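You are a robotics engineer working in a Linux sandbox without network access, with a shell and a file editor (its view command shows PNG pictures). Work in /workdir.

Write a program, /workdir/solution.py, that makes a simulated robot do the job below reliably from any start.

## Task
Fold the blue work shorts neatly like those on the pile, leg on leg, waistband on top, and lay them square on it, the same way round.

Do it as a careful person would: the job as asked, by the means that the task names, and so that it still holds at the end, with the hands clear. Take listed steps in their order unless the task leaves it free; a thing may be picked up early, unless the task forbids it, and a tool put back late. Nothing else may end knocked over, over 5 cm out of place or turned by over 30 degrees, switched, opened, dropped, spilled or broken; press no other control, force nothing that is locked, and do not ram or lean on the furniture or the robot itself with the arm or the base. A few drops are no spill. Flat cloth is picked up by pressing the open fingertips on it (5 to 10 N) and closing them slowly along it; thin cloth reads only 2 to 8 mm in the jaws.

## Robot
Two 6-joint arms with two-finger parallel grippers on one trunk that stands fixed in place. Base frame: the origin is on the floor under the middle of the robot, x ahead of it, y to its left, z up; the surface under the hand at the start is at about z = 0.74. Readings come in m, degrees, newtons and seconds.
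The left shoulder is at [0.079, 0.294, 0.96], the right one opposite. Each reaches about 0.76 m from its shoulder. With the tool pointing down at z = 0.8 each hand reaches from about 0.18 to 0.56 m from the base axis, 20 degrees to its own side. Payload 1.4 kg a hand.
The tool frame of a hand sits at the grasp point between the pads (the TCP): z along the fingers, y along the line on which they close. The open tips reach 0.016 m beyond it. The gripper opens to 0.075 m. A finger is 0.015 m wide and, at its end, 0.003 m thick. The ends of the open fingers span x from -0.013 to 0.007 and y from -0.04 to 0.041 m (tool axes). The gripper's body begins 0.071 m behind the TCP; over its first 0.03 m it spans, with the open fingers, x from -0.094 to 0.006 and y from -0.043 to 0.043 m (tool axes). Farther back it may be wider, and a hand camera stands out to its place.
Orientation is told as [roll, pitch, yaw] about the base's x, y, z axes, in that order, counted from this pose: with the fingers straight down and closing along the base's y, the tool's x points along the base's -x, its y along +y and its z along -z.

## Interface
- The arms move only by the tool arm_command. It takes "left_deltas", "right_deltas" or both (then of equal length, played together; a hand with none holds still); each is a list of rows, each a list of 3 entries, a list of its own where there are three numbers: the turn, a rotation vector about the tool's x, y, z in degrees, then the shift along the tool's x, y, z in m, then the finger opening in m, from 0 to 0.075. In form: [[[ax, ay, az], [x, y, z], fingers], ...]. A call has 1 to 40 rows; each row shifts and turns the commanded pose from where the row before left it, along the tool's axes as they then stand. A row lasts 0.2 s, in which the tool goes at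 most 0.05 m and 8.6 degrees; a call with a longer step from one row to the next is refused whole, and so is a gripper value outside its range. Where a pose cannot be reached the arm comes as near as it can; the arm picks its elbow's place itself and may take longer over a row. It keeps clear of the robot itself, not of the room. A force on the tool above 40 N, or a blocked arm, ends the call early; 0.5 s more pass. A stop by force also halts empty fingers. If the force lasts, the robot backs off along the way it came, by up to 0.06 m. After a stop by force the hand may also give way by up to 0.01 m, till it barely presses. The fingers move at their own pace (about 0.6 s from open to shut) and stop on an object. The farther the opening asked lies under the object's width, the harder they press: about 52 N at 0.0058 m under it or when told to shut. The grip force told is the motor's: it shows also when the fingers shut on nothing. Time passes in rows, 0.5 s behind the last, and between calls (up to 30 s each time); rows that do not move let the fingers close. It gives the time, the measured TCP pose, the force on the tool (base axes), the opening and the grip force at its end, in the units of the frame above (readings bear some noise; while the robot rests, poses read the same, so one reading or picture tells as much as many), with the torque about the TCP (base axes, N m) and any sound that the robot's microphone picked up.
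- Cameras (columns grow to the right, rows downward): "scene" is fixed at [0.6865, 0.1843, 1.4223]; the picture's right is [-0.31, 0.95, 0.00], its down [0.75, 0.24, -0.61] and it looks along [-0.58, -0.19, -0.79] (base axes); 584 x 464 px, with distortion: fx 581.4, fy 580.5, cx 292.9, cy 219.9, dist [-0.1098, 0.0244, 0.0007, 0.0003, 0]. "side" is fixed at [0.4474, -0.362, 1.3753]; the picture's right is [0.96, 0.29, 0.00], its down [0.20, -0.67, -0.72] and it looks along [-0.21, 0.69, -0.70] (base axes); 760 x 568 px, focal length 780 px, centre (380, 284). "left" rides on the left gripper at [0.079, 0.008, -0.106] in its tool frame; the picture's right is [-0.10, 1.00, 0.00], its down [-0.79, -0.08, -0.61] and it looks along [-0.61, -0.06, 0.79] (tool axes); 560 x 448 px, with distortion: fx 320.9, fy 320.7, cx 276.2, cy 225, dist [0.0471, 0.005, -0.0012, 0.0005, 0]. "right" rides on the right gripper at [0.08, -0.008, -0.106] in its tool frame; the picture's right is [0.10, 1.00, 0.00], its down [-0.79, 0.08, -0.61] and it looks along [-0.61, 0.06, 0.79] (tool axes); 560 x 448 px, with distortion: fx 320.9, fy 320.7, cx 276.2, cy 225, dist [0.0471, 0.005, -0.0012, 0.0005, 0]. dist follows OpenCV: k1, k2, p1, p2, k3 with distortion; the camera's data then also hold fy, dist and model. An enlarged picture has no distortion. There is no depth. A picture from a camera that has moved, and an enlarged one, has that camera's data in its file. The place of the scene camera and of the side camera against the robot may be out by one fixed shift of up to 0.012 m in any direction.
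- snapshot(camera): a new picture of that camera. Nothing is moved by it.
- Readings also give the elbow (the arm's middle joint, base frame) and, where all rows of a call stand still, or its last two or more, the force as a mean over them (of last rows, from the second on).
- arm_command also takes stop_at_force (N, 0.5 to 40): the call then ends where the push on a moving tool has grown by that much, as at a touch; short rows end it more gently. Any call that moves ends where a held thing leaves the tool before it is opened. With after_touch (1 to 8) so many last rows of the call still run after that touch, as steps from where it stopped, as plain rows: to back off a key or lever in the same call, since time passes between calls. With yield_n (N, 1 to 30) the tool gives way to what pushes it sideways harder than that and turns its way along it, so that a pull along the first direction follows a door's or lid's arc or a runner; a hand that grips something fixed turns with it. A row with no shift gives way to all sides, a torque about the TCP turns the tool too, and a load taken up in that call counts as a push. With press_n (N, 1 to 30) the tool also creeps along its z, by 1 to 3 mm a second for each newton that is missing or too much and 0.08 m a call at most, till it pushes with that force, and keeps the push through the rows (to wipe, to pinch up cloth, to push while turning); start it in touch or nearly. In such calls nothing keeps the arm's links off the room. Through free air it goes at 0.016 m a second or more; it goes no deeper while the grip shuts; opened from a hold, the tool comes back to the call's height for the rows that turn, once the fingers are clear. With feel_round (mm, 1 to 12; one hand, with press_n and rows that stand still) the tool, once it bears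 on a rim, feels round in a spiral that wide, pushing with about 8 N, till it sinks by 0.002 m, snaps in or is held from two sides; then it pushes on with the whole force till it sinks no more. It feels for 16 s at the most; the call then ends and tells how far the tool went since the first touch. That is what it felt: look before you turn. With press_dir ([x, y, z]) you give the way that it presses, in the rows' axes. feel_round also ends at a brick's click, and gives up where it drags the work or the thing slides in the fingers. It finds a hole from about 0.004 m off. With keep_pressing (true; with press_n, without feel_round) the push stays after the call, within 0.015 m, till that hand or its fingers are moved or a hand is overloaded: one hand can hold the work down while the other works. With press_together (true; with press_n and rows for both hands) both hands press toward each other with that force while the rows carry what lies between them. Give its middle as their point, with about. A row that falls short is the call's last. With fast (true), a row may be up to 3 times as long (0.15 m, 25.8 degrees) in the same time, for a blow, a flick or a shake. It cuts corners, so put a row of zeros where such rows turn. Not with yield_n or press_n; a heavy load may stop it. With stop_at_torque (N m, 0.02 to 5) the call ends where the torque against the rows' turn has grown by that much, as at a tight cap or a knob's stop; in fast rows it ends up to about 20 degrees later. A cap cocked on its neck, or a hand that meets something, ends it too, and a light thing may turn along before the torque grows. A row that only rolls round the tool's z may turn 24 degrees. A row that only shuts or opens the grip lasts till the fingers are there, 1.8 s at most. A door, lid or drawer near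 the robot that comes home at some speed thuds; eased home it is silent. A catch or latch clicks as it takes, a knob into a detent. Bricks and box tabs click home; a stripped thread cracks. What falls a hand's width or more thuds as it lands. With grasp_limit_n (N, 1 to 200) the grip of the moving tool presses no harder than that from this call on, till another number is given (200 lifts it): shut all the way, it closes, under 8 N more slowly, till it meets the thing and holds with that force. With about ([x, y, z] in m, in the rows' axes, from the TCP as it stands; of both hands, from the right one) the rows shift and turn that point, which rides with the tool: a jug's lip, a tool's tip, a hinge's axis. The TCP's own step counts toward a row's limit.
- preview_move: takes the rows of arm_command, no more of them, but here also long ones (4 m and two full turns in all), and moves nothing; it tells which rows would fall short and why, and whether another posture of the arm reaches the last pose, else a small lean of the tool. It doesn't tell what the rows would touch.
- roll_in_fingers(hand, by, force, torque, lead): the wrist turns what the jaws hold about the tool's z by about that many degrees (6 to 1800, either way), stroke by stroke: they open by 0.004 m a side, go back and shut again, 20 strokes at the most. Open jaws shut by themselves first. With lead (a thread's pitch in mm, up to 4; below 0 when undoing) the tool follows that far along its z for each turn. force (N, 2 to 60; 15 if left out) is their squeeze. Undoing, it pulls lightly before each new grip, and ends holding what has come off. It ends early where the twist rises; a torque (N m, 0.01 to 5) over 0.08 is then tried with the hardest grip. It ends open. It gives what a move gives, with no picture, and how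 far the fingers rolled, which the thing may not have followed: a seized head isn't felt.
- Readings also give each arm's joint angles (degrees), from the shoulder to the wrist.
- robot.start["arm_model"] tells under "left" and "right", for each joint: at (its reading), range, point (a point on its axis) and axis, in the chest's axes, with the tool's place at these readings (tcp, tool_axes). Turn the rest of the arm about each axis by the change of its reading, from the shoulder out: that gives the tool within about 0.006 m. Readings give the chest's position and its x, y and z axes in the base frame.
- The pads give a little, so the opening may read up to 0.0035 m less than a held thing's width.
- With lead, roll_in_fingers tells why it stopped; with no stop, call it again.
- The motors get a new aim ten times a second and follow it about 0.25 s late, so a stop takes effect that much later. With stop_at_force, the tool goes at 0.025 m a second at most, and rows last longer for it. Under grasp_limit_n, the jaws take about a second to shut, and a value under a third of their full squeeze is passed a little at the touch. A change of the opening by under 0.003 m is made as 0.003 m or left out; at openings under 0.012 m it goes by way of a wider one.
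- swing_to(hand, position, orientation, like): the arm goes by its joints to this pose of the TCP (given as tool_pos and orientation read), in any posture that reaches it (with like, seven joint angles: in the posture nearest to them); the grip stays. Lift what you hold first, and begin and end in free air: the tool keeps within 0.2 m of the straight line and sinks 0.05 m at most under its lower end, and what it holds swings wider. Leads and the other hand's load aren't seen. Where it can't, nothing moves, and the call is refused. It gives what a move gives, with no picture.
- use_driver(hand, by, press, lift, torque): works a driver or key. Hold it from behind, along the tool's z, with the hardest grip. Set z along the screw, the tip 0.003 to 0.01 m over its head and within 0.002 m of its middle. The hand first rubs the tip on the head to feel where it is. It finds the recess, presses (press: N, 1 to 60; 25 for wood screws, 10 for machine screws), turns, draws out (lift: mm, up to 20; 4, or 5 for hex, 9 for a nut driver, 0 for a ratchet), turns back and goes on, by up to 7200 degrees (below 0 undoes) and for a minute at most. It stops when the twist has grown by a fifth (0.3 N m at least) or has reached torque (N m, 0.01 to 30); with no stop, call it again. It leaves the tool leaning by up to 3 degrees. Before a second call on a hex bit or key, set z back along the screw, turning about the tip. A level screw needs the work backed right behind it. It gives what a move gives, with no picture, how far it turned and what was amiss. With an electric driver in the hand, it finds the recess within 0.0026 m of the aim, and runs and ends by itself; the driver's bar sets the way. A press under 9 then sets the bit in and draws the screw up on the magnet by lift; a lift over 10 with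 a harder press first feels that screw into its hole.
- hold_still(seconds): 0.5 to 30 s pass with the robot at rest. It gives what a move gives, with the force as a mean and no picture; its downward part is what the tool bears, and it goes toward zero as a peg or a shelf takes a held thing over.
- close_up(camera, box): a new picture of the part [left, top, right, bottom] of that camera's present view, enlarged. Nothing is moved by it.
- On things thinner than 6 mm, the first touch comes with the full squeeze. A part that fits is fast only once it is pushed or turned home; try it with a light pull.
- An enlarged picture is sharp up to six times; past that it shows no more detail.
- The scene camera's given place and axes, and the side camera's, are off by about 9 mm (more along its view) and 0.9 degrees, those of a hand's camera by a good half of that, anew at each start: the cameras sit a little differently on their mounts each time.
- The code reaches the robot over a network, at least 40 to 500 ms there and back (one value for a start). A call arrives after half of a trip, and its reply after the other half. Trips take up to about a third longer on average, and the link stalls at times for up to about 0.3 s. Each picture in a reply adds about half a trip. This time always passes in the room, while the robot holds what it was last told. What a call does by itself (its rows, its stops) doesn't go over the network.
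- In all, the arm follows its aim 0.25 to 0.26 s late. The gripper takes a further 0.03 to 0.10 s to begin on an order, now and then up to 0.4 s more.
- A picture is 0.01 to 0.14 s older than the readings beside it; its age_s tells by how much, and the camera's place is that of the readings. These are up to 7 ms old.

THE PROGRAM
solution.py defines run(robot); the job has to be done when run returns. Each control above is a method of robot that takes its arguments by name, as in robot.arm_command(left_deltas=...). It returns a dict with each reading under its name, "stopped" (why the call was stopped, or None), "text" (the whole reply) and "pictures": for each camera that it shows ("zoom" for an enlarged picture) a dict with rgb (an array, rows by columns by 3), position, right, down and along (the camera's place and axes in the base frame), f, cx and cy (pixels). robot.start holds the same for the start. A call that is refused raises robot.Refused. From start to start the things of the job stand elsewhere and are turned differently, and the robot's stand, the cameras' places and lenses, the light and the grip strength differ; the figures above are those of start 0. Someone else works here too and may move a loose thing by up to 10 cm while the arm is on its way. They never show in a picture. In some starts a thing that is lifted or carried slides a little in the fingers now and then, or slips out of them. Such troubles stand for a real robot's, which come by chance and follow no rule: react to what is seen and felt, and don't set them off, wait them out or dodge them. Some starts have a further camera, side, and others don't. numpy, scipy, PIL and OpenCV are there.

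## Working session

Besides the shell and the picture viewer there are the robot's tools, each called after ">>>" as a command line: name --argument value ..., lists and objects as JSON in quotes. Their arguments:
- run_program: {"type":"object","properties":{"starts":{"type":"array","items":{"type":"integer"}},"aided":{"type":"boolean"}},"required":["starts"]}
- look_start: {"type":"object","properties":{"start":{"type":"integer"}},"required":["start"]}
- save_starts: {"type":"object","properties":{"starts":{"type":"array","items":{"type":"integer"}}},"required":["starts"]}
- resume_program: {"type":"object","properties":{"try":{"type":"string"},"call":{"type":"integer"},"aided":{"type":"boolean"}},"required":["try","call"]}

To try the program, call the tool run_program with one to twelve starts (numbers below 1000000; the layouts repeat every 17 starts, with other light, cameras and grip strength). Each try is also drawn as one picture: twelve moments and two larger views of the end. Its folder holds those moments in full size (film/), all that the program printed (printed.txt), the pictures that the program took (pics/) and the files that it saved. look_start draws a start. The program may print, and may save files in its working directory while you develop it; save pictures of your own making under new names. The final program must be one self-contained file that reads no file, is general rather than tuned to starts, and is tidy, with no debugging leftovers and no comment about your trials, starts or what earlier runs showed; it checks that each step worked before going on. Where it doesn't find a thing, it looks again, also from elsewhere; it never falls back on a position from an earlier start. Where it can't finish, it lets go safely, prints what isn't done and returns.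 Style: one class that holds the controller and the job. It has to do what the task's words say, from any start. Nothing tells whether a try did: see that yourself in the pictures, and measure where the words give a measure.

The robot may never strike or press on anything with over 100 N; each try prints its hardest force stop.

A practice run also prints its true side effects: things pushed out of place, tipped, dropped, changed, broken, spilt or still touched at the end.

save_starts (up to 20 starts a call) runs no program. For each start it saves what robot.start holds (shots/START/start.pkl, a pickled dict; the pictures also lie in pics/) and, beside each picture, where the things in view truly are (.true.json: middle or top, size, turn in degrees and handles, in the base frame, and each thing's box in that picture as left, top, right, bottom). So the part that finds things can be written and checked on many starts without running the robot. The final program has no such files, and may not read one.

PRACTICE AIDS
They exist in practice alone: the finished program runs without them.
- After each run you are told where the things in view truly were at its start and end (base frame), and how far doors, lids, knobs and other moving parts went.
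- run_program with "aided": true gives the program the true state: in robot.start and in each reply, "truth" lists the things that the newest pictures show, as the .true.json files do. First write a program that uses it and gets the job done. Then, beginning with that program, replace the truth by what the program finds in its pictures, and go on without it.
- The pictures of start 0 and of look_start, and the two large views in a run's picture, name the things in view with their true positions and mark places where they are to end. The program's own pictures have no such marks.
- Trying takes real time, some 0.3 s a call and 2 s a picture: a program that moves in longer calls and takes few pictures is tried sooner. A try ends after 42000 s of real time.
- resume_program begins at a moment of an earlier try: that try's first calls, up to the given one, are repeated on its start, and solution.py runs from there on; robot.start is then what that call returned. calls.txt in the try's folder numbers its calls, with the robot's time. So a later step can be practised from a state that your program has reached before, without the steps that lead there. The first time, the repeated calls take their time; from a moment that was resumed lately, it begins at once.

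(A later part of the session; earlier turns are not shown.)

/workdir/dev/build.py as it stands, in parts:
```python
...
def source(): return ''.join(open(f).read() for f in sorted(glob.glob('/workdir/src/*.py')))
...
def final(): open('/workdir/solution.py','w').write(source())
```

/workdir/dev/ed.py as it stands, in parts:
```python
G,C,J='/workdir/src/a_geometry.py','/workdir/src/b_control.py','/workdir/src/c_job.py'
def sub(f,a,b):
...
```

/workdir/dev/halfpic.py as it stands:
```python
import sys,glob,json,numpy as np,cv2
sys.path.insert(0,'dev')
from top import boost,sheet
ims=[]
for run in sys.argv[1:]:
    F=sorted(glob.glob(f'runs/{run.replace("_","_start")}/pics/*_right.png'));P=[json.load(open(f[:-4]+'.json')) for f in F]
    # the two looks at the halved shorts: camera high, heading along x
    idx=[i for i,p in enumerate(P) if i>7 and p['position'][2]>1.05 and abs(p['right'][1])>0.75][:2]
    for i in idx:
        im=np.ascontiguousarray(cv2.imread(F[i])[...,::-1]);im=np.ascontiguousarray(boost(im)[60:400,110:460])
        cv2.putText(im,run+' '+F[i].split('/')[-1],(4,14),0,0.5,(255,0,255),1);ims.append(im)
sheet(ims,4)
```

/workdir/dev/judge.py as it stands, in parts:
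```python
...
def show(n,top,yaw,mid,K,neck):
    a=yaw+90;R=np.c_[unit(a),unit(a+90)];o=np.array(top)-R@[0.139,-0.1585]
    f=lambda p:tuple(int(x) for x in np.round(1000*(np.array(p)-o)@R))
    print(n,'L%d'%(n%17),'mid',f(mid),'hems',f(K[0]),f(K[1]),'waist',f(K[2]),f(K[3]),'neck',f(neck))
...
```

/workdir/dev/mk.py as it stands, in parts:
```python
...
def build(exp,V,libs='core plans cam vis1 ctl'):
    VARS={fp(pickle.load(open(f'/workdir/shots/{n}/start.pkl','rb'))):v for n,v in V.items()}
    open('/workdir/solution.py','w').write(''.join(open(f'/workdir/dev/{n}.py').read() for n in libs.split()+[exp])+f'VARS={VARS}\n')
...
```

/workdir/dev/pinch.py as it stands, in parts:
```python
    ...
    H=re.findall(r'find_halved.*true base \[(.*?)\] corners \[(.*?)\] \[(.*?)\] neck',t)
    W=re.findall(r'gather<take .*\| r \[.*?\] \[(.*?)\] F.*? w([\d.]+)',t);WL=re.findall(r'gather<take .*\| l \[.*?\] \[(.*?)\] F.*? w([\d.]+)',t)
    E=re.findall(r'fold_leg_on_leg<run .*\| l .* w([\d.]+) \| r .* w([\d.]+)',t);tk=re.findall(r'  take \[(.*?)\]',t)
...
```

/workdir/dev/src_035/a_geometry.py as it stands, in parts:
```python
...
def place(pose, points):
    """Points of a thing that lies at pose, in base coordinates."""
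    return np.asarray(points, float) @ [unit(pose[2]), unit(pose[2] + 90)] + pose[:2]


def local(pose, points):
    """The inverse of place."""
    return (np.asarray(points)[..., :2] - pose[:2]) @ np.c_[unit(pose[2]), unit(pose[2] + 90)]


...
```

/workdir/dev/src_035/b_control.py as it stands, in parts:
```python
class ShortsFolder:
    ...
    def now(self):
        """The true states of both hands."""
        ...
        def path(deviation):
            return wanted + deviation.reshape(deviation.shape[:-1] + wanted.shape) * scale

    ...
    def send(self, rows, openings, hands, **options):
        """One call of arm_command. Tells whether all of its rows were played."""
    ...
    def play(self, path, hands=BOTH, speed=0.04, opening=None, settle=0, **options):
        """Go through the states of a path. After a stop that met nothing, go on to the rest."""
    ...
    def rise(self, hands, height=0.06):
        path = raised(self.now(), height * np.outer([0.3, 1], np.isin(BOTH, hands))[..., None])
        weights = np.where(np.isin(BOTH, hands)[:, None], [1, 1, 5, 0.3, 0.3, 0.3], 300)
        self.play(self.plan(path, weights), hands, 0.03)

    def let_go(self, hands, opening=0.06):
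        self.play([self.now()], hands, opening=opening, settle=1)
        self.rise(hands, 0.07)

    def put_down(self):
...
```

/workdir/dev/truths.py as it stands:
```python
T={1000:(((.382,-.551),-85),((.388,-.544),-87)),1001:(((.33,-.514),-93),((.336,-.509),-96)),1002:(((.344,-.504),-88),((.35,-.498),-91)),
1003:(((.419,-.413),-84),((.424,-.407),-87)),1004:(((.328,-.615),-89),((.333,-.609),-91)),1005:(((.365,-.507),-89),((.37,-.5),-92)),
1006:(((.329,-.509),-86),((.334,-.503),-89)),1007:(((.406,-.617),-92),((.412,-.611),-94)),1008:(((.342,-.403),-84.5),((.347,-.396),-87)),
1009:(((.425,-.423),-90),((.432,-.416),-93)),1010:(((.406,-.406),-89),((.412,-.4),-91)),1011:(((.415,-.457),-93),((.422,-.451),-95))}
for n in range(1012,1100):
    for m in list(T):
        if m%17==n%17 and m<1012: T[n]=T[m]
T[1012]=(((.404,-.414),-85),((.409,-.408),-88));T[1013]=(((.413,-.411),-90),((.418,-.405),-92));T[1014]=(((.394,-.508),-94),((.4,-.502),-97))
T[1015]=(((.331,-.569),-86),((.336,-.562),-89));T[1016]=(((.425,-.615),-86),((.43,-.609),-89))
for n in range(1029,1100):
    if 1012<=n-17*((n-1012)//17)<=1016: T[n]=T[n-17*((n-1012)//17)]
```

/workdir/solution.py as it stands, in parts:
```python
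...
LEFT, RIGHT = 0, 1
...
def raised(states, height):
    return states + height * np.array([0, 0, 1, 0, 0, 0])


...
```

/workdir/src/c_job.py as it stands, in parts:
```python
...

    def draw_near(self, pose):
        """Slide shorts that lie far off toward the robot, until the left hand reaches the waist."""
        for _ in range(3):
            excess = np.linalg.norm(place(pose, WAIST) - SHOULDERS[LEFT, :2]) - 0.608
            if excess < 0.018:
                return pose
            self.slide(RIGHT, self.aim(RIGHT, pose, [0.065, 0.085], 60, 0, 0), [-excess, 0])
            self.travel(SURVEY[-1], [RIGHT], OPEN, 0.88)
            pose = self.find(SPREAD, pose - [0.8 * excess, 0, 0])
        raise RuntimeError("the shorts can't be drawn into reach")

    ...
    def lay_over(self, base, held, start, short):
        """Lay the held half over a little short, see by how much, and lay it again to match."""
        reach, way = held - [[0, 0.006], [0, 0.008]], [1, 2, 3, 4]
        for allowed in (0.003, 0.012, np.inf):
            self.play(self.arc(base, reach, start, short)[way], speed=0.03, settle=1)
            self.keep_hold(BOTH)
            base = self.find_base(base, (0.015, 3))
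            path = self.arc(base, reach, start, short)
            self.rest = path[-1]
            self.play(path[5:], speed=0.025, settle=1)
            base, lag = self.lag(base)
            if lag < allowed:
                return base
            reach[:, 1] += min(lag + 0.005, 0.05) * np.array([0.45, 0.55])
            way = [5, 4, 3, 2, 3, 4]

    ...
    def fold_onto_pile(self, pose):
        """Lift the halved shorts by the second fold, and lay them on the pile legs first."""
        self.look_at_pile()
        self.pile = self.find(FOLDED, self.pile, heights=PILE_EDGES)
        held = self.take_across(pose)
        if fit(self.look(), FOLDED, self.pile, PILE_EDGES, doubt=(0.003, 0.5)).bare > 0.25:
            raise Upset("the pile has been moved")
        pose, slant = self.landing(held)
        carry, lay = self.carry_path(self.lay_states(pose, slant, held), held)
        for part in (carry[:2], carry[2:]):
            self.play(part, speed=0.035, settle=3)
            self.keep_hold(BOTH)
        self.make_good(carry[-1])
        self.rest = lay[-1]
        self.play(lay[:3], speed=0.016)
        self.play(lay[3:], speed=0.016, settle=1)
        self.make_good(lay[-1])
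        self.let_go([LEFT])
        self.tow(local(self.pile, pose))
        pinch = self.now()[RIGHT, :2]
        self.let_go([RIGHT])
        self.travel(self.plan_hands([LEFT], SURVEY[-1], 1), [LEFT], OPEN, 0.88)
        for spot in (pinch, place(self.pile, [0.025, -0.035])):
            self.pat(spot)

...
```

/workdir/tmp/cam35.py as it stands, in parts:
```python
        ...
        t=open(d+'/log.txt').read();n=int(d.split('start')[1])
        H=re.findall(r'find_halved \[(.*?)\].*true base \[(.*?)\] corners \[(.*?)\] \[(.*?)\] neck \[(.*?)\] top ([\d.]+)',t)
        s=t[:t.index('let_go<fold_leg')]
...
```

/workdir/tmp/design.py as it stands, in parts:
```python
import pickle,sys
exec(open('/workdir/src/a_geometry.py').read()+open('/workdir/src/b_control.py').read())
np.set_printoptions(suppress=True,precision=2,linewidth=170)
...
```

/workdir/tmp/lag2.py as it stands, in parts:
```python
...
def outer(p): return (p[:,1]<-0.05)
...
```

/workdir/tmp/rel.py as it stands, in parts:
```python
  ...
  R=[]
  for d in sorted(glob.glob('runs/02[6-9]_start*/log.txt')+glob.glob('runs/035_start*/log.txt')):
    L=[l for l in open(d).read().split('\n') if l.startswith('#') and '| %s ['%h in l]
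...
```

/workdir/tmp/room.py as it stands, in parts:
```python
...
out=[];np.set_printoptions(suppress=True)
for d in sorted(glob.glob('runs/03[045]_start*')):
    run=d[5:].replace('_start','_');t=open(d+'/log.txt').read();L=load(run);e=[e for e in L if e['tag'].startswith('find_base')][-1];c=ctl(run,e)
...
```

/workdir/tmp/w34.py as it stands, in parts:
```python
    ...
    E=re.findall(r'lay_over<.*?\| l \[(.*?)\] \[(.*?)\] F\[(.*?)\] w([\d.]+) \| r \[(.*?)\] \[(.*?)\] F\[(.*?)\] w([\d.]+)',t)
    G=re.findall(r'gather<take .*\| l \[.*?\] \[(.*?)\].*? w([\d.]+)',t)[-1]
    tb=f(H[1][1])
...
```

```bash
cd /workdir; cat > tmp/lean.py <<'E'
import sys,re,glob,numpy as np
sys.path.insert(0,'dev');import build;exec(build.source())
f=lambda s:np.array(s.replace(',',' ').split(),float)
rows=[]
for d in sorted(glob.glob('runs/02[6-9]_start*')+glob.glob('runs/03[045]_start*')):
    try:
        t=open(d+'/log.txt').read();n=int(d.split('start')[1])
        H=re.findall(r'find_halved \[(.*?)\].*true base \[(.*?)\] corners \[(.*?)\] \[(.*?)\] neck \[(.*?)\] top ([\d.]+)',t)[1]
        lr=f(re.findall(r'gather<take .*\| r \[.*?\] \[(.*?)\]',t)[-1])[2];ll=f(re.findall(r'gather<take .*\| l \[.*?\] \[(.*?)\]',t)[-1])[2]
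        G=[f(x) for x in re.findall(r'lag<lay_over \[(.*?)\]',t)];lags=[1000*local(a,place(b,[0.085,0]))[1] for a,b in zip(G[::2],G[1::2])]
        rows.append([int(d[5:8]),n,n%17,lr,ll,'draw_near' in t,len(lags),lags[0] if lags else np.nan,1000*f(H[2])[1]+317,1000*f(H[3])[1]+198,1000*f(H[4])[1]])
    except Exception as e: pass
A=np.array(rows)
print('b n L leanR leanL drawn passes lag1 hem waist neck')
for r in A[A[:,0]>=34][np.argsort(A[A[:,0]>=34][:,3])]: print(' '.join('%4.0f'%x for x in r))
B=A[A[:,0]<34]
for L in range(17):
    m=B[:,2]==L
    if m.any(): print('L%d'%L,m.sum(),'leanR %.0f leanL %.0f hem'%(B[m,3].mean(),B[m,4].mean()),B[m,8].round(),'waist',B[m,9].round())
E
OMP_NUM_THREADS=1 python3 tmp/lean.py; OMP_NUM_THREADS=1 python3 dev/halfpic.py 036_1060 036_1054 036_1049 2>&1 | tail -3; for n in 1048 1049 1050 1051 1052 1053 1054 1055 1056 1057 1058 1060; do echo -n "$n:$(ls runs/036_start$n/pics/*_left.png | wc -l) "; done
```

```text
b n L leanR leanL drawn passes lag1 hem waist neck
  34  234   13    9   26    1    1    0    4   21   -1
  35  234   13   10   26    1    2    6   10   14   -3
  35  222    1   10   26    0    1    1   12   16   -3
  34  222    1   11   30    0    2   15   15   21   -2
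  35  242    4   12   31    0    1    1   11    8   -4
  34  252   14   20   27    0    1    3   26   24   -0
  35  252   14   20   28    0    2    5    6    9   -4
  34  250   12   25   30    0    2    9    5   19   -1
  35  250   12   26   30    0    1    1   10   15   -3
  34  221    0   29   34    0    1   -1   -1    9   -6
  35  253   15   33   27    0    3   15    6   -6  -13
  35  246    8   34   31    0    3   12    4   -1  -11
  34  253   15   34   27    0    2   13   10   13   -3
  34  203   16   34   26    0    1    0    9   14   -3
  34  240    2   35   26    0    1    1   11    8   -5
  35  240    2   35   26    0    1    2   11   10   -5
  35  247    9   35   32    0    1   -3    4    7   -5
  34  241    3   36   27    0    1    1    7   13   -3
  34  247    9   36   32    0    1   -2    8    4   -8
  35  241    3   36   28    0    2    8   10   12   -3
  35  249   11   37   26    0    2   11   11   10   -3
  34  244    6   38   39    1    1    2    5   -2  -12
  34  249   11   38   26    0    2    8    8   12   -4
  35  244    6   39   40    1    2   16   38  -13  -23
L0 5 leanR 27 leanL 34 hem [ -2.  -7. -13. -11.  -5.] waist [ 2. -5. -3. -6.  0.]
L1 3 leanR 11 leanL 27 hem [12.  0. 12.] waist [ 4.  3. 12.]
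L2 3 leanR 36 leanL 28 hem [ -4. -15.  -3.] waist [ 7. -2.  0.]
L3 1 leanR 35 leanL 27 hem [0.] waist [2.]
L6 3 leanR 38 leanL 39 hem [-23. -14. -28.] waist [-12.  -9. -11.]
L9 1 leanR 34 leanL 32 hem [-9.] waist [-18.]
L10 2 leanR 30 leanL 33 hem [10. -9.] waist [12. 12.]
L11 1 leanR 37 leanL 27 hem [3.] waist [4.]
L12 3 leanR 26 leanL 29 hem [ -2. -13.  -4.] waist [10.  9. 10.]
L13 5 leanR 9 leanL 25 hem [ -5.  29.   7. -10.  -5.] waist [-5.  7. 10.  8.  3.]
L14 3 leanR 20 leanL 27 hem [-1. -5.  2.] waist [1. 4. 6.]
L15 3 leanR 34 leanL 28 hem [-2. 46. 44.] waist [ 3. 28. 17.]
L16 3 leanR 33 leanL 28 hem [-14.   8. -11.] waist [-22.   9.  -9.]
1048:16 1049:18 1050:17 1051:16 1052:16 1053:18 1054:19 1055:18 1056:18 1057:16 1058:18 1060:18 
```

View /workdir/tmp/a.png

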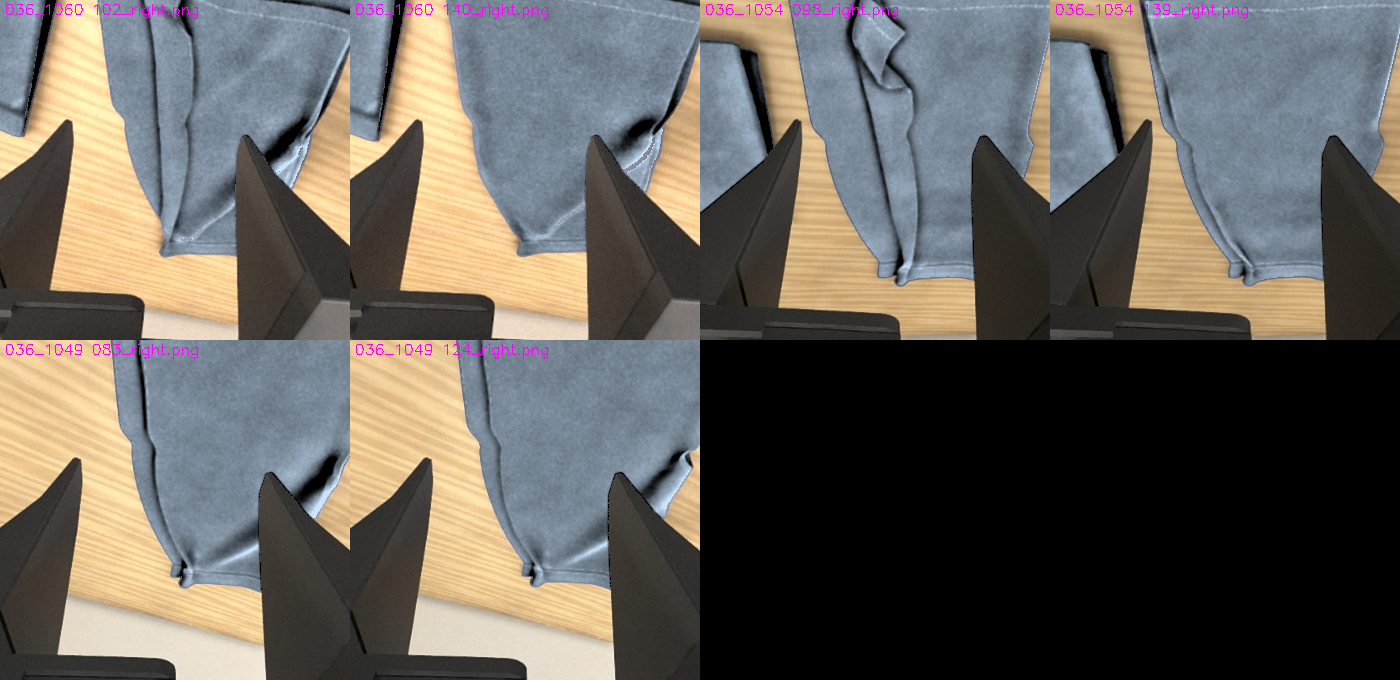

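```bash
cd /workdir; python3 - <<'E'
def edit(p,pairs):
    s=open(p).read()
    for a,b in pairs:
        assert s.count(a)==1,a
        s=s.replace(a,b)
    open(p,'w').write(s)
edit('src/b_control.py',[('''    def let_go(self, hands, opening=0.06):
        self.play([self.now()], hands, opening=opening, settle=1)
        self.rise(hands, 0.07)
''','''    def let_go(self, hands, opening=0.06, lift=0.0):
        """Open and rise. A lift while the jaws part keeps a leaning hand's lower finger clear."""
        share = np.array([0, 0.5, 1, 1] if lift else [1, 1])
        rows = raised(self.now(), lift * share[:, None, None])
        self.send(rows, np.outer(1 + share, [opening / 2] * 2), hands)
        self.rise(hands, 0.07 - lift)
''')])
edit('src/c_job.py',[('''        reach, way = held - [[0, 0.006], [0, 0.008]], [1, 2, 3, 4]
''','''        # A left hand that leans far for its pinch draws the cloth tauter, so more is spared.
        spare = 0.001 * max(start[LEFT, 5] - 32, 0)
        reach, way = held - [[spare, 0.006 + spare], [0, 0.008 + spare / 2]], [1, 2, 3, 4]
'''),
('self.let_go([LEFT])','self.let_go([LEFT], lift=0.006)'),
('self.let_go([RIGHT])','self.let_go([RIGHT], lift=0.012)')])
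E
python3 -c "import sys;sys.path.insert(0,'dev');from build import *;final()"; awk 'length>100' solution.py | wc -l; cp solution.py dev/solution_038.py; cp -r src dev/src_038; md5sum solution.py; bash dev/dry.sh "0 6 2" "1 5 9"
```

```text
0
2b3adc6e7facb6e1f58708fb8ec8b627  solution.py
0 cpu 18 
6 cpu 17 
2 cpu 14 
1 cpu 18 
5 cpu 17 
9 cpu 16 
```

>>> run_program --starts '[1059,1061,1062,1063,1064,1071,1077,1080,1088,1094,1111,1128]'

```text
start 1059: the program ran to its end; ended at 230 s after 159 calls; force stops 0; side effects: none; picture: runs/038_start1059/film.png
truly, at the start (base frame, m): blue work shorts middle [0.433, 0.09, 0.743], its own corners (two of the hem, then the upper outer ends) [[0.195, 0.407, 0.746], [0.195, -0.227, 0.746], [0.675, -0.108, 0.747], [0.674, 0.285, 0.751]], the middle of its top edge [0.675, 0.09, 0.742], 100% lying open; yellow duster middle [0.342, 0.558, 0.756], its own corners [[0.371, 0.53, 0.743], [0.343, 0.424, 0.741], [0.268, 0.576, 0.766], [0.403, 0.657, 0.741]], 28% lying open; folded blue shorts middle [0.342, -0.403, 0.764], turned -84.0 degrees; folded blue shorts middle [0.347, -0.396, 0.748], turned -87.0 degrees
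truly, at the end (base frame, m): blue work shorts middle [0.33, -0.39, 0.781], its own corners (two of the hem, then the upper outer ends) [[0.386, -0.554, 0.773], [0.419, -0.56, 0.769], [0.495, -0.445, 0.776], [0.489, -0.422, 0.801]], the middle of its top edge [0.479, -0.248, 0.778], 32% lying open; folded blue shorts middle [0.342, -0.403, 0.764], turned -85.0 degrees; folded blue shorts middle [0.347, -0.396, 0.748], turned -87.0 degrees; yellow duster middle [0.342, 0.558, 0.756], its own corners [[0.371, 0.53, 0.743], [0.343, 0.424, 0.741], [0.268, 0.576, 0.766], [0.403, 0.657, 0.741]], 28% lying open

start 1061: the program ran to its end; ended at 244 s after 167 calls; force stops 0; side effects: none; picture: runs/038_start1061/film.png
truly, at the start (base frame, m): blue work shorts middle [0.433, 0.09, 0.743], its own corners (two of the hem, then the upper outer ends) [[0.195, 0.407, 0.746], [0.195, -0.227, 0.746], [0.675, -0.108, 0.747], [0.674, 0.285, 0.751]], the middle of its top edge [0.675, 0.09, 0.742], 100% lying open; folded blue shorts middle [0.407, -0.406, 0.764], turned -89.0 degrees; folded blue shorts middle [0.412, -0.4, 0.748], turned -91.0 degrees; yellow duster middle [0.342, 0.558, 0.756], its own corners [[0.371, 0.53, 0.743], [0.343, 0.424, 0.741], [0.268, 0.576, 0.766], [0.403, 0.657, 0.741]], 28% lying open
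truly, at the end (base frame, m): blue work shorts middle [0.395, -0.383, 0.781], its own corners (two of the hem, then the upper outer ends) [[0.45, -0.546, 0.773], [0.471, -0.563, 0.769], [0.552, -0.446, 0.778], [0.538, -0.433, 0.798]], the middle of its top edge [0.545, -0.25, 0.782], 32% lying open; folded blue shorts middle [0.406, -0.406, 0.764], turned -89.0 degrees; folded blue shorts middle [0.412, -0.4, 0.748], turned -91.0 degrees; yellow duster middle [0.342, 0.558, 0.756], its own corners [[0.371, 0.53, 0.743], [0.343, 0.424, 0.741], [0.268, 0.576, 0.766], [0.403, 0.657, 0.741]], 28% lying open

start 1062: the program ran to its end; ended at 247 s after 155 calls; force stops 0; side effects: none; picture: runs/038_start1062/film.png
truly, at the start (base frame, m): blue work shorts middle [0.433, 0.04, 0.743], its own corners (two of the hem, then the upper outer ends) [[0.195, 0.357, 0.746], [0.195, -0.277, 0.746], [0.675, -0.158, 0.747], [0.674, 0.235, 0.751]], the middle of its top edge [0.675, 0.04, 0.742], 100% lying open; folded blue shorts middle [0.416, -0.457, 0.764], turned -93.0 degrees; folded blue shorts middle [0.422, -0.451, 0.748], turned -95.0 degrees
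truly, at the end (base frame, m): blue work shorts middle [0.405, -0.432, 0.781], its own corners (two of the hem, then the upper outer ends) [[0.423, -0.617, 0.773], [0.472, -0.626, 0.77], [0.559, -0.497, 0.781], [0.555, -0.472, 0.801]], the middle of its top edge [0.559, -0.301, 0.777], 32% lying open; folded blue shorts middle [0.415, -0.457, 0.764], turned -93.0 degrees; folded blue shorts middle [0.422, -0.451, 0.748], turned -95.0 degrees

start 1063: the program ran to its end; ended at 236 s after 155 calls; force stops 0; side effects: none; picture: runs/038_start1063/film.png
truly, at the start (base frame, m): blue work shorts middle [0.483, 0.09, 0.743], its own corners (two of the hem, then the upper outer ends) [[0.245, 0.407, 0.746], [0.245, -0.227, 0.746], [0.725, -0.108, 0.747], [0.724, 0.285, 0.751]], the middle of its top edge [0.725, 0.09, 0.742], 100% lying open; folded blue shorts middle [0.405, -0.414, 0.764], turned -85.0 degrees; folded blue shorts middle [0.41, -0.407, 0.748], turned -88.0 degrees
truly, at the end (base frame, m): blue work shorts middle [0.392, -0.394, 0.781], its own corners (two of the hem, then the upper outer ends) [[0.467, -0.559, 0.774], [0.483, -0.574, 0.769], [0.554, -0.429, 0.777], [0.536, -0.426, 0.803]], the middle of its top edge [0.526, -0.242, 0.787], 32% lying open; folded blue shorts middle [0.404, -0.414, 0.764], turned -85.0 degrees; folded blue shorts middle [0.41, -0.407, 0.748], turned -88.0 degrees; yellow duster middle [0.392, 0.558, 0.756], its own corners [[0.421, 0.53, 0.743], [0.393, 0.424, 0.741], [0.317, 0.576, 0.766], [0.453, 0.657, 0.741]], 28% lying open

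start 1064: the program ran to its end; ended at 236 s after 167 calls; force stops 0; side effects: none; picture: runs/038_start1064/film.png
truly, at the start (base frame, m): blue work shorts middle [0.483, 0.09, 0.743], its own corners (two of the hem, then the upper outer ends) [[0.245, 0.407, 0.746], [0.245, -0.227, 0.746], [0.725, -0.108, 0.747], [0.724, 0.285, 0.751]], the middle of its top edge [0.725, 0.09, 0.742], 100% lying open; folded blue shorts middle [0.413, -0.411, 0.764], turned -90.0 degrees; folded blue shorts middle [0.418, -0.405, 0.748], turned -92.0 degrees; yellow duster middle [0.392, 0.558, 0.756], its own corners [[0.421, 0.53, 0.743], [0.393, 0.424, 0.741], [0.317, 0.576, 0.766], [0.453, 0.657, 0.741]], 28% lying open
truly, at the end (base frame, m): blue work shorts middle [0.404, -0.385, 0.781], its own corners (two of the hem, then the upper outer ends) [[0.459, -0.552, 0.774], [0.486, -0.568, 0.762], [0.548, -0.456, 0.777], [0.542, -0.433, 0.8]], the middle of its top edge [0.554, -0.259, 0.778], 32% lying open; folded blue shorts middle [0.412, -0.411, 0.764], turned -90.0 degrees; folded blue shorts middle [0.418, -0.405, 0.748], turned -92.0 degrees; yellow duster middle [0.392, 0.558, 0.756], its own corners [[0.421, 0.53, 0.743], [0.393, 0.424, 0.741], [0.317, 0.576, 0.766], [0.453, 0.657, 0.741]], 28% lying open

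start 1071: the program ran to its end; ended at 242 s after 189 calls; force stops 0; side effects: none; picture: runs/038_start1071/film.png
truly, at the start (base frame, m): blue work shorts middle [0.433, 0.09, 0.743], its own corners (two of the hem, then the upper outer ends) [[0.195, 0.407, 0.746], [0.195, -0.227, 0.746], [0.675, -0.108, 0.747], [0.674, 0.285, 0.751]], the middle of its top edge [0.675, 0.09, 0.742], 100% lying open; folded blue shorts middle [0.419, -0.413, 0.764], turned -84.0 degrees; folded blue shorts middle [0.424, -0.407, 0.748], turned -87.0 degrees; yellow duster middle [0.342, 0.558, 0.756], its own corners [[0.371, 0.53, 0.743], [0.343, 0.424, 0.741], [0.267, 0.576, 0.766], [0.403, 0.657, 0.741]], 28% lying open
truly, at the end (base frame, m): blue work shorts middle [0.412, -0.394, 0.781], its own corners (two of the hem, then the upper outer ends) [[0.469, -0.562, 0.773], [0.521, -0.559, 0.754], [0.57, -0.435, 0.774], [0.55, -0.433, 0.803]], the middle of its top edge [0.543, -0.248, 0.79], 32% lying open; folded blue shorts middle [0.419, -0.413, 0.764], turned -84.0 degrees; folded blue shorts middle [0.424, -0.407, 0.748], turned -86.0 degrees; yellow duster middle [0.342, 0.558, 0.756], its own corners [[0.371, 0.53, 0.743], [0.343, 0.424, 0.741], [0.267, 0.576, 0.766], [0.403, 0.657, 0.741]], 28% lying open

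start 1077: the program ran to its end; ended at 234 s after 168 calls; force stops 0; side effects: none; picture: runs/038_start1077/film.png
truly, at the start (base frame, m): blue work shorts middle [0.533, 0.09, 0.743], its own corners (two of the hem, then the upper outer ends) [[0.295, 0.407, 0.746], [0.295, -0.227, 0.746], [0.775, -0.108, 0.747], [0.774, 0.285, 0.751]], the middle of its top edge [0.775, 0.09, 0.742], 100% lying open; folded blue shorts middle [0.426, -0.422, 0.764], turned -90.0 degrees; folded blue shorts middle [0.431, -0.416, 0.748], turned -93.0 degrees
truly, at the end (base frame, m): blue work shorts middle [0.414, -0.4, 0.781], its own corners (two of the hem, then the upper outer ends) [[0.457, -0.564, 0.773], [0.501, -0.569, 0.77], [0.57, -0.443, 0.776], [0.565, -0.444, 0.804]], the middle of its top edge [0.558, -0.257, 0.789], 32% lying open; folded blue shorts middle [0.425, -0.423, 0.764], turned -90.0 degrees; folded blue shorts middle [0.431, -0.416, 0.748], turned -93.0 degrees; yellow duster middle [0.442, 0.558, 0.756], its own corners [[0.471, 0.53, 0.743], [0.443, 0.424, 0.741], [0.368, 0.576, 0.766], [0.503, 0.657, 0.741]], 28% lying open

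start 1080: the program ran to its end; ended at 227 s after 158 calls; force stops 0; side effects: none; picture: runs/038_start1080/film.png
truly, at the start (base frame, m): blue work shorts middle [0.483, 0.09, 0.743], its own corners (two of the hem, then the upper outer ends) [[0.245, 0.407, 0.746], [0.245, -0.227, 0.746], [0.725, -0.108, 0.747], [0.724, 0.285, 0.751]], the middle of its top edge [0.725, 0.09, 0.742], 100% lying open; folded blue shorts middle [0.404, -0.414, 0.764], turned -85.0 degrees; folded blue shorts middle [0.409, -0.408, 0.748], turned -88.0 degrees; yellow duster middle [0.392, 0.558, 0.756], its own corners [[0.421, 0.53, 0.743], [0.393, 0.424, 0.741], [0.318, 0.576, 0.766], [0.453, 0.657, 0.741]], 28% lying open
truly, at the end (base frame, m): blue work shorts middle [0.396, -0.388, 0.782], its own corners (two of the hem, then the upper outer ends) [[0.466, -0.547, 0.774], [0.49, -0.568, 0.761], [0.554, -0.434, 0.776], [0.539, -0.422, 0.803]], the middle of its top edge [0.531, -0.24, 0.783], 31% lying open; folded blue shorts middle [0.404, -0.414, 0.764], turned -85.0 degrees; folded blue shorts middle [0.409, -0.408, 0.748], turned -88.0 degrees; yellow duster middle [0.392, 0.558, 0.756], its own corners [[0.421, 0.53, 0.743], [0.393, 0.424, 0.741], [0.318, 0.576, 0.766], [0.453, 0.657, 0.741]], 28% lying open

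start 1088: the program ran to its end; ended at 162 s after 129 calls; force stops 0; side effects: none; picture: runs/038_start1088/film.png
truly, at the start (base frame, m): blue work shorts middle [0.433, 0.09, 0.743], its own corners (two of the hem, then the upper outer ends) [[0.195, 0.407, 0.746], [0.195, -0.227, 0.746], [0.675, -0.108, 0.747], [0.674, 0.285, 0.751]], the middle of its top edge [0.675, 0.09, 0.742], 100% lying open; folded blue shorts middle [0.419, -0.413, 0.764], turned -84.0 degrees; yellow duster middle [0.342, 0.558, 0.756], its own corners [[0.371, 0.53, 0.743], [0.343, 0.424, 0.741], [0.268, 0.576, 0.766], [0.403, 0.657, 0.741]], 28% lying open; folded blue shorts middle [0.424, -0.407, 0.748], turned -87.0 degrees
truly, at the end (base frame, m): blue work shorts middle [0.434, -0.039, 0.745], its own corners (two of the hem, then the upper outer ends) [[0.216, -0.21, 0.754], [0.204, -0.229, 0.742], [0.677, -0.094, 0.745], [0.657, -0.08, 0.771]], the middle of its top edge [0.67, 0.101, 0.753], 51% lying open; folded blue shorts middle [0.419, -0.413, 0.764], turned -84.0 degrees; folded blue shorts middle [0.424, -0.407, 0.748], turned -87.0 degrees; yellow duster middle [0.342, 0.558, 0.756], its own corners [[0.371, 0.53, 0.743], [0.343, 0.424, 0.741], [0.268, 0.576, 0.766], [0.403, 0.657, 0.741]], 28% lying open
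Not done, from this step on: folding them leg on leg (an arm was stopped on its way).

start 1094: the program ran to its end; ended at 237 s after 188 calls; force stops 0; side effects: none; picture: runs/038_start1094/film.png
truly, at the start (base frame, m): blue work shorts middle [0.533, 0.09, 0.743], its own corners (two of the hem, then the upper outer ends) [[0.295, 0.407, 0.746], [0.295, -0.227, 0.746], [0.775, -0.108, 0.747], [0.774, 0.285, 0.751]], the middle of its top edge [0.775, 0.09, 0.742], 100% lying open; folded blue shorts middle [0.426, -0.422, 0.764], turned -90.0 degrees; folded blue shorts middle [0.431, -0.416, 0.748], turned -93.0 degrees; yellow duster middle [0.442, 0.558, 0.756], its own corners [[0.471, 0.53, 0.743], [0.443, 0.424, 0.741], [0.368, 0.576, 0.766], [0.503, 0.657, 0.741]], 28% lying open
truly, at the end (base frame, m): blue work shorts middle [0.41, -0.403, 0.78], its own corners (two of the hem, then the upper outer ends) [[0.449, -0.592, 0.775], [0.489, -0.575, 0.774], [0.57, -0.449, 0.776], [0.564, -0.453, 0.799]], the middle of its top edge [0.565, -0.265, 0.795], 34% lying open; folded blue shorts middle [0.425, -0.423, 0.764], turned -90.0 degrees; folded blue shorts middle [0.432, -0.416, 0.748], turned -93.0 degrees; yellow duster middle [0.442, 0.558, 0.756], its own corners [[0.471, 0.53, 0.743], [0.443, 0.424, 0.741], [0.368, 0.576, 0.766], [0.503, 0.657, 0.741]], 28% lying open

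start 1111: the program ran to its end; ended at 249 s after 170 calls; force stops 0; side effects: none; picture: runs/038_start1111/film.png
truly, at the start (base frame, m): blue work shorts middle [0.533, 0.09, 0.743], its own corners (two of the hem, then the upper outer ends) [[0.295, 0.407, 0.746], [0.295, -0.227, 0.746], [0.775, -0.108, 0.747], [0.774, 0.285, 0.751]], the middle of its top edge [0.775, 0.09, 0.742], 100% lying open; folded blue shorts middle [0.426, -0.422, 0.764], turned -90.0 degrees; folded blue shorts middle [0.431, -0.416, 0.748], turned -93.0 degrees; yellow duster middle [0.442, 0.558, 0.756], its own corners [[0.471, 0.53, 0.743], [0.443, 0.424, 0.741], [0.368, 0.576, 0.766], [0.503, 0.657, 0.741]], 28% lying open
truly, at the end (base frame, m): blue work shorts middle [0.415, -0.406, 0.782], its own corners (two of the hem, then the upper outer ends) [[0.452, -0.588, 0.773], [0.496, -0.586, 0.765], [0.574, -0.449, 0.775], [0.561, -0.458, 0.803]], the middle of its top edge [0.564, -0.268, 0.792], 32% lying open; folded blue shorts middle [0.425, -0.422, 0.764], turned -90.0 degrees; folded blue shorts middle [0.431, -0.416, 0.748], turned -93.0 degrees; yellow duster middle [0.442, 0.558, 0.756], its own corners [[0.471, 0.53, 0.743], [0.443, 0.424, 0.741], [0.368, 0.576, 0.766], [0.503, 0.657, 0.741]], 28% lying open

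start 1128: the program ran to its end; ended at 310 s after 190 calls; force stops 0; side effects: none; picture: runs/038_start1128/film.png
truly, at the start (base frame, m): blue work shorts middle [0.533, 0.09, 0.743], its own corners (two of the hem, then the upper outer ends) [[0.295, 0.407, 0.746], [0.295, -0.227, 0.746], [0.775, -0.108, 0.747], [0.774, 0.285, 0.751]], the middle of its top edge [0.775, 0.09, 0.742], 100% lying open; folded blue shorts middle [0.426, -0.422, 0.764], turned -90.0 degrees; folded blue shorts middle [0.432, -0.416, 0.748], turned -93.0 degrees
truly, at the end (base frame, m): blue work shorts middle [0.418, -0.402, 0.781], its own corners (two of the hem, then the upper outer ends) [[0.475, -0.568, 0.773], [0.494, -0.586, 0.766], [0.573, -0.454, 0.776], [0.549, -0.465, 0.799]], the middle of its top edge [0.567, -0.277, 0.796], 32% lying open; folded blue shorts middle [0.425, -0.422, 0.764], turned -91.0 degrees; folded blue shorts middle [0.432, -0.416, 0.748], turned -93.0 degrees; yellow duster middle [0.442, 0.558, 0.756], its own corners [[0.471, 0.53, 0.743], [0.443, 0.424, 0.741], [0.367, 0.576, 0.766], [0.503, 0.657, 0.741]], 28% lying open
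```

```bash
cd /workdir; md5sum solution.py; for n in 1088 1071; do awk '{printf "%s%.1f ", ($4=="snapshot")?"s":$1":", $2-p; p=$2}' runs/038_start$n/calls.txt | tr ' ' '\n' | sed 's/^s.*/s/' | sed -n '70,140p' | tr '\n' ' '; echo; done; cat > tmp/j38.py <<'E'
import sys;sys.path.insert(0,'/workdir/dev')
from judge import show
from truths import T
D={1059:((.33,-.39),[(.386,-.554),(.419,-.56),(.495,-.445),(.489,-.422)],(.479,-.248)),
1061:((.395,-.383),[(.45,-.546),(.471,-.563),(.552,-.446),(.538,-.433)],(.545,-.25)),
1062:((.405,-.432),[(.423,-.617),(.472,-.626),(.559,-.497),(.555,-.472)],(.559,-.301)),
1063:((.392,-.394),[(.467,-.559),(.483,-.574),(.554,-.429),(.536,-.426)],(.526,-.242)),
1064:((.404,-.385),[(.459,-.552),(.486,-.568),(.548,-.456),(.542,-.433)],(.554,-.259)),
1071:((.412,-.394),[(.469,-.562),(.521,-.559),(.57,-.435),(.55,-.433)],(.543,-.248)),
1077:((.414,-.4),[(.457,-.564),(.501,-.569),(.57,-.443),(.565,-.444)],(.558,-.257)),
1080:((.396,-.388),[(.466,-.547),(.49,-.568),(.554,-.434),(.539,-.422)],(.531,-.24)),
1094:((.41,-.403),[(.449,-.592),(.489,-.575),(.57,-.449),(.564,-.453)],(.565,-.265)),
1111:((.415,-.406),[(.452,-.588),(.496,-.586),(.574,-.449),(.561,-.458)],(.564,-.268)),
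1128:((.418,-.402),[(.475,-.568),(.494,-.586),(.573,-.454),(.549,-.465)],(.567,-.277))}
for n,(mid,K,neck) in D.items(): show(n,*T[n][0],mid,K,neck)
E
echo "for n in range(1100,1400): T[n]=T[1017+(n-1017)%17]" >> dev/truths.py; python3 tmp/j38.py; OMP_NUM_THREADS=1 python3 dev/endpic.py 038 1059,1061,1062,1063,1064,1071,1077,1080,1094,1111,1128
```

```text
2b3adc6e7facb6e1f58708fb8ec8b627  solution.py
70:3.9 s s s s 75:3.2 s s s s 80:5.9 s s s s 85:3.1 s s s s 90:1.6 91:1.5 92:4.2 s s s s 97:4.4 98:1.0 99:1.2 100:1.1 101:1.3 102:1.2 103:3.4 104:1.4 105:2.5 106:1.0 107:1.3 108:1.2 109:3.0 110:1.3 111:1.1 112:2.7 113:1.2 114:1.2 115:1.2 116:1.0 117:1.2 118:2.4 119:1.4 120:2.5 121:1.0 122:1.2 123:3.6 124:0.8 125:0.8 126:0.8 127:2.0 128:1.4 129:5.6 
s 71:3.9 s s s s 76:3.0 s s s s 81:5.6 s s s s 86:3.0 s s s s 91:5.8 s s s s 96:3.1 s s s s 101:1.7 102:1.5 103:4.1 s s s s 108:4.4 109:1.0 110:1.1 111:1.2 112:1.2 113:1.2 114:3.1 115:1.3 116:2.6 117:1.0 118:1.2 119:1.1 120:3.0 121:1.3 122:1.1 123:2.5 124:1.2 125:1.1 126:1.0 127:1.2 128:2.4 129:1.2 130:2.6 131:1.2 132:1.3 133:2.9 134:1.3 135:1.3 136:4.1 s s s s 
1059 L5 mid (128, -144) hems (168, -313) (201, -322) waist (287, -215) (284, -192) neck (290, -17)
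1061 L7 mid (128, -135) hems (181, -299) (201, -317) waist (284, -201) (271, -188) neck (281, -5)
1062 L8 mid (128, -134) hems (155, -318) (205, -324) waist (285, -191) (280, -166) neck (275, 5)
1063 L9 mid (129, -138) hems (189, -308) (204, -325) waist (287, -187) (269, -182) neck (276, 2)
1064 L10 mid (130, -133) hems (185, -300) (212, -316) waist (274, -204) (268, -181) neck (280, -7)
1071 L0 mid (134, -139) hems (173, -312) (225, -314) waist (287, -196) (267, -192) neck (280, -7)
1077 L6 mid (128, -136) hems (171, -300) (215, -304) waist (284, -179) (279, -180) neck (272, 7)
1080 L9 mid (133, -132) hems (189, -296) (211, -319) waist (287, -191) (273, -178) neck (281, 4)
1094 L6 mid (124, -139) hems (163, -328) (203, -310) waist (284, -185) (278, -189) neck (279, -1)
1111 L6 mid (129, -142) hems (166, -324) (210, -322) waist (288, -185) (275, -194) neck (278, -4)
1128 L6 mid (132, -138) hems (189, -304) (208, -322) waist (287, -190) (263, -201) neck (281, -13)
038_start1059 calib 1.3mm n=244 beyond far,left,near,right [23.  5.  5. 15.]
038_start1061 calib 0.6mm n=239 beyond far,left,near,right [14.  9.  5.  8.]
038_start1062 calib 0.5mm n=245 beyond far,left,near,right [16. 11.  5.  9.]
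038_start1063 calib 0.6mm n=245 beyond far,left,near,right [11.  9.  5. -3.]
038_start1064 calib 1.2mm n=253 beyond far,left,near,right [11. 11.  3.  6.]
038_start1071 calib 3.8mm n=206 beyond far,left,near,right [11. -8.  6.  6.]
038_start1077 calib 0.6mm n=241 beyond far,left,near,right [12. 11. 10. -6.]
038_start1080 calib 0.9mm n=229 beyond far,left,near,right [15.  8.  3.  5.]
038_start1094 calib 0.7mm n=247 beyond far,left,near,right [ 17.  10.  10. -15.]
038_start1111 calib 0.6mm n=241 beyond far,left,near,right [14. 11.  6. -9.]
038_start1128 calib 0.8mm n=254 beyond far,left,near,right [19. 10.  0. -4.]
```

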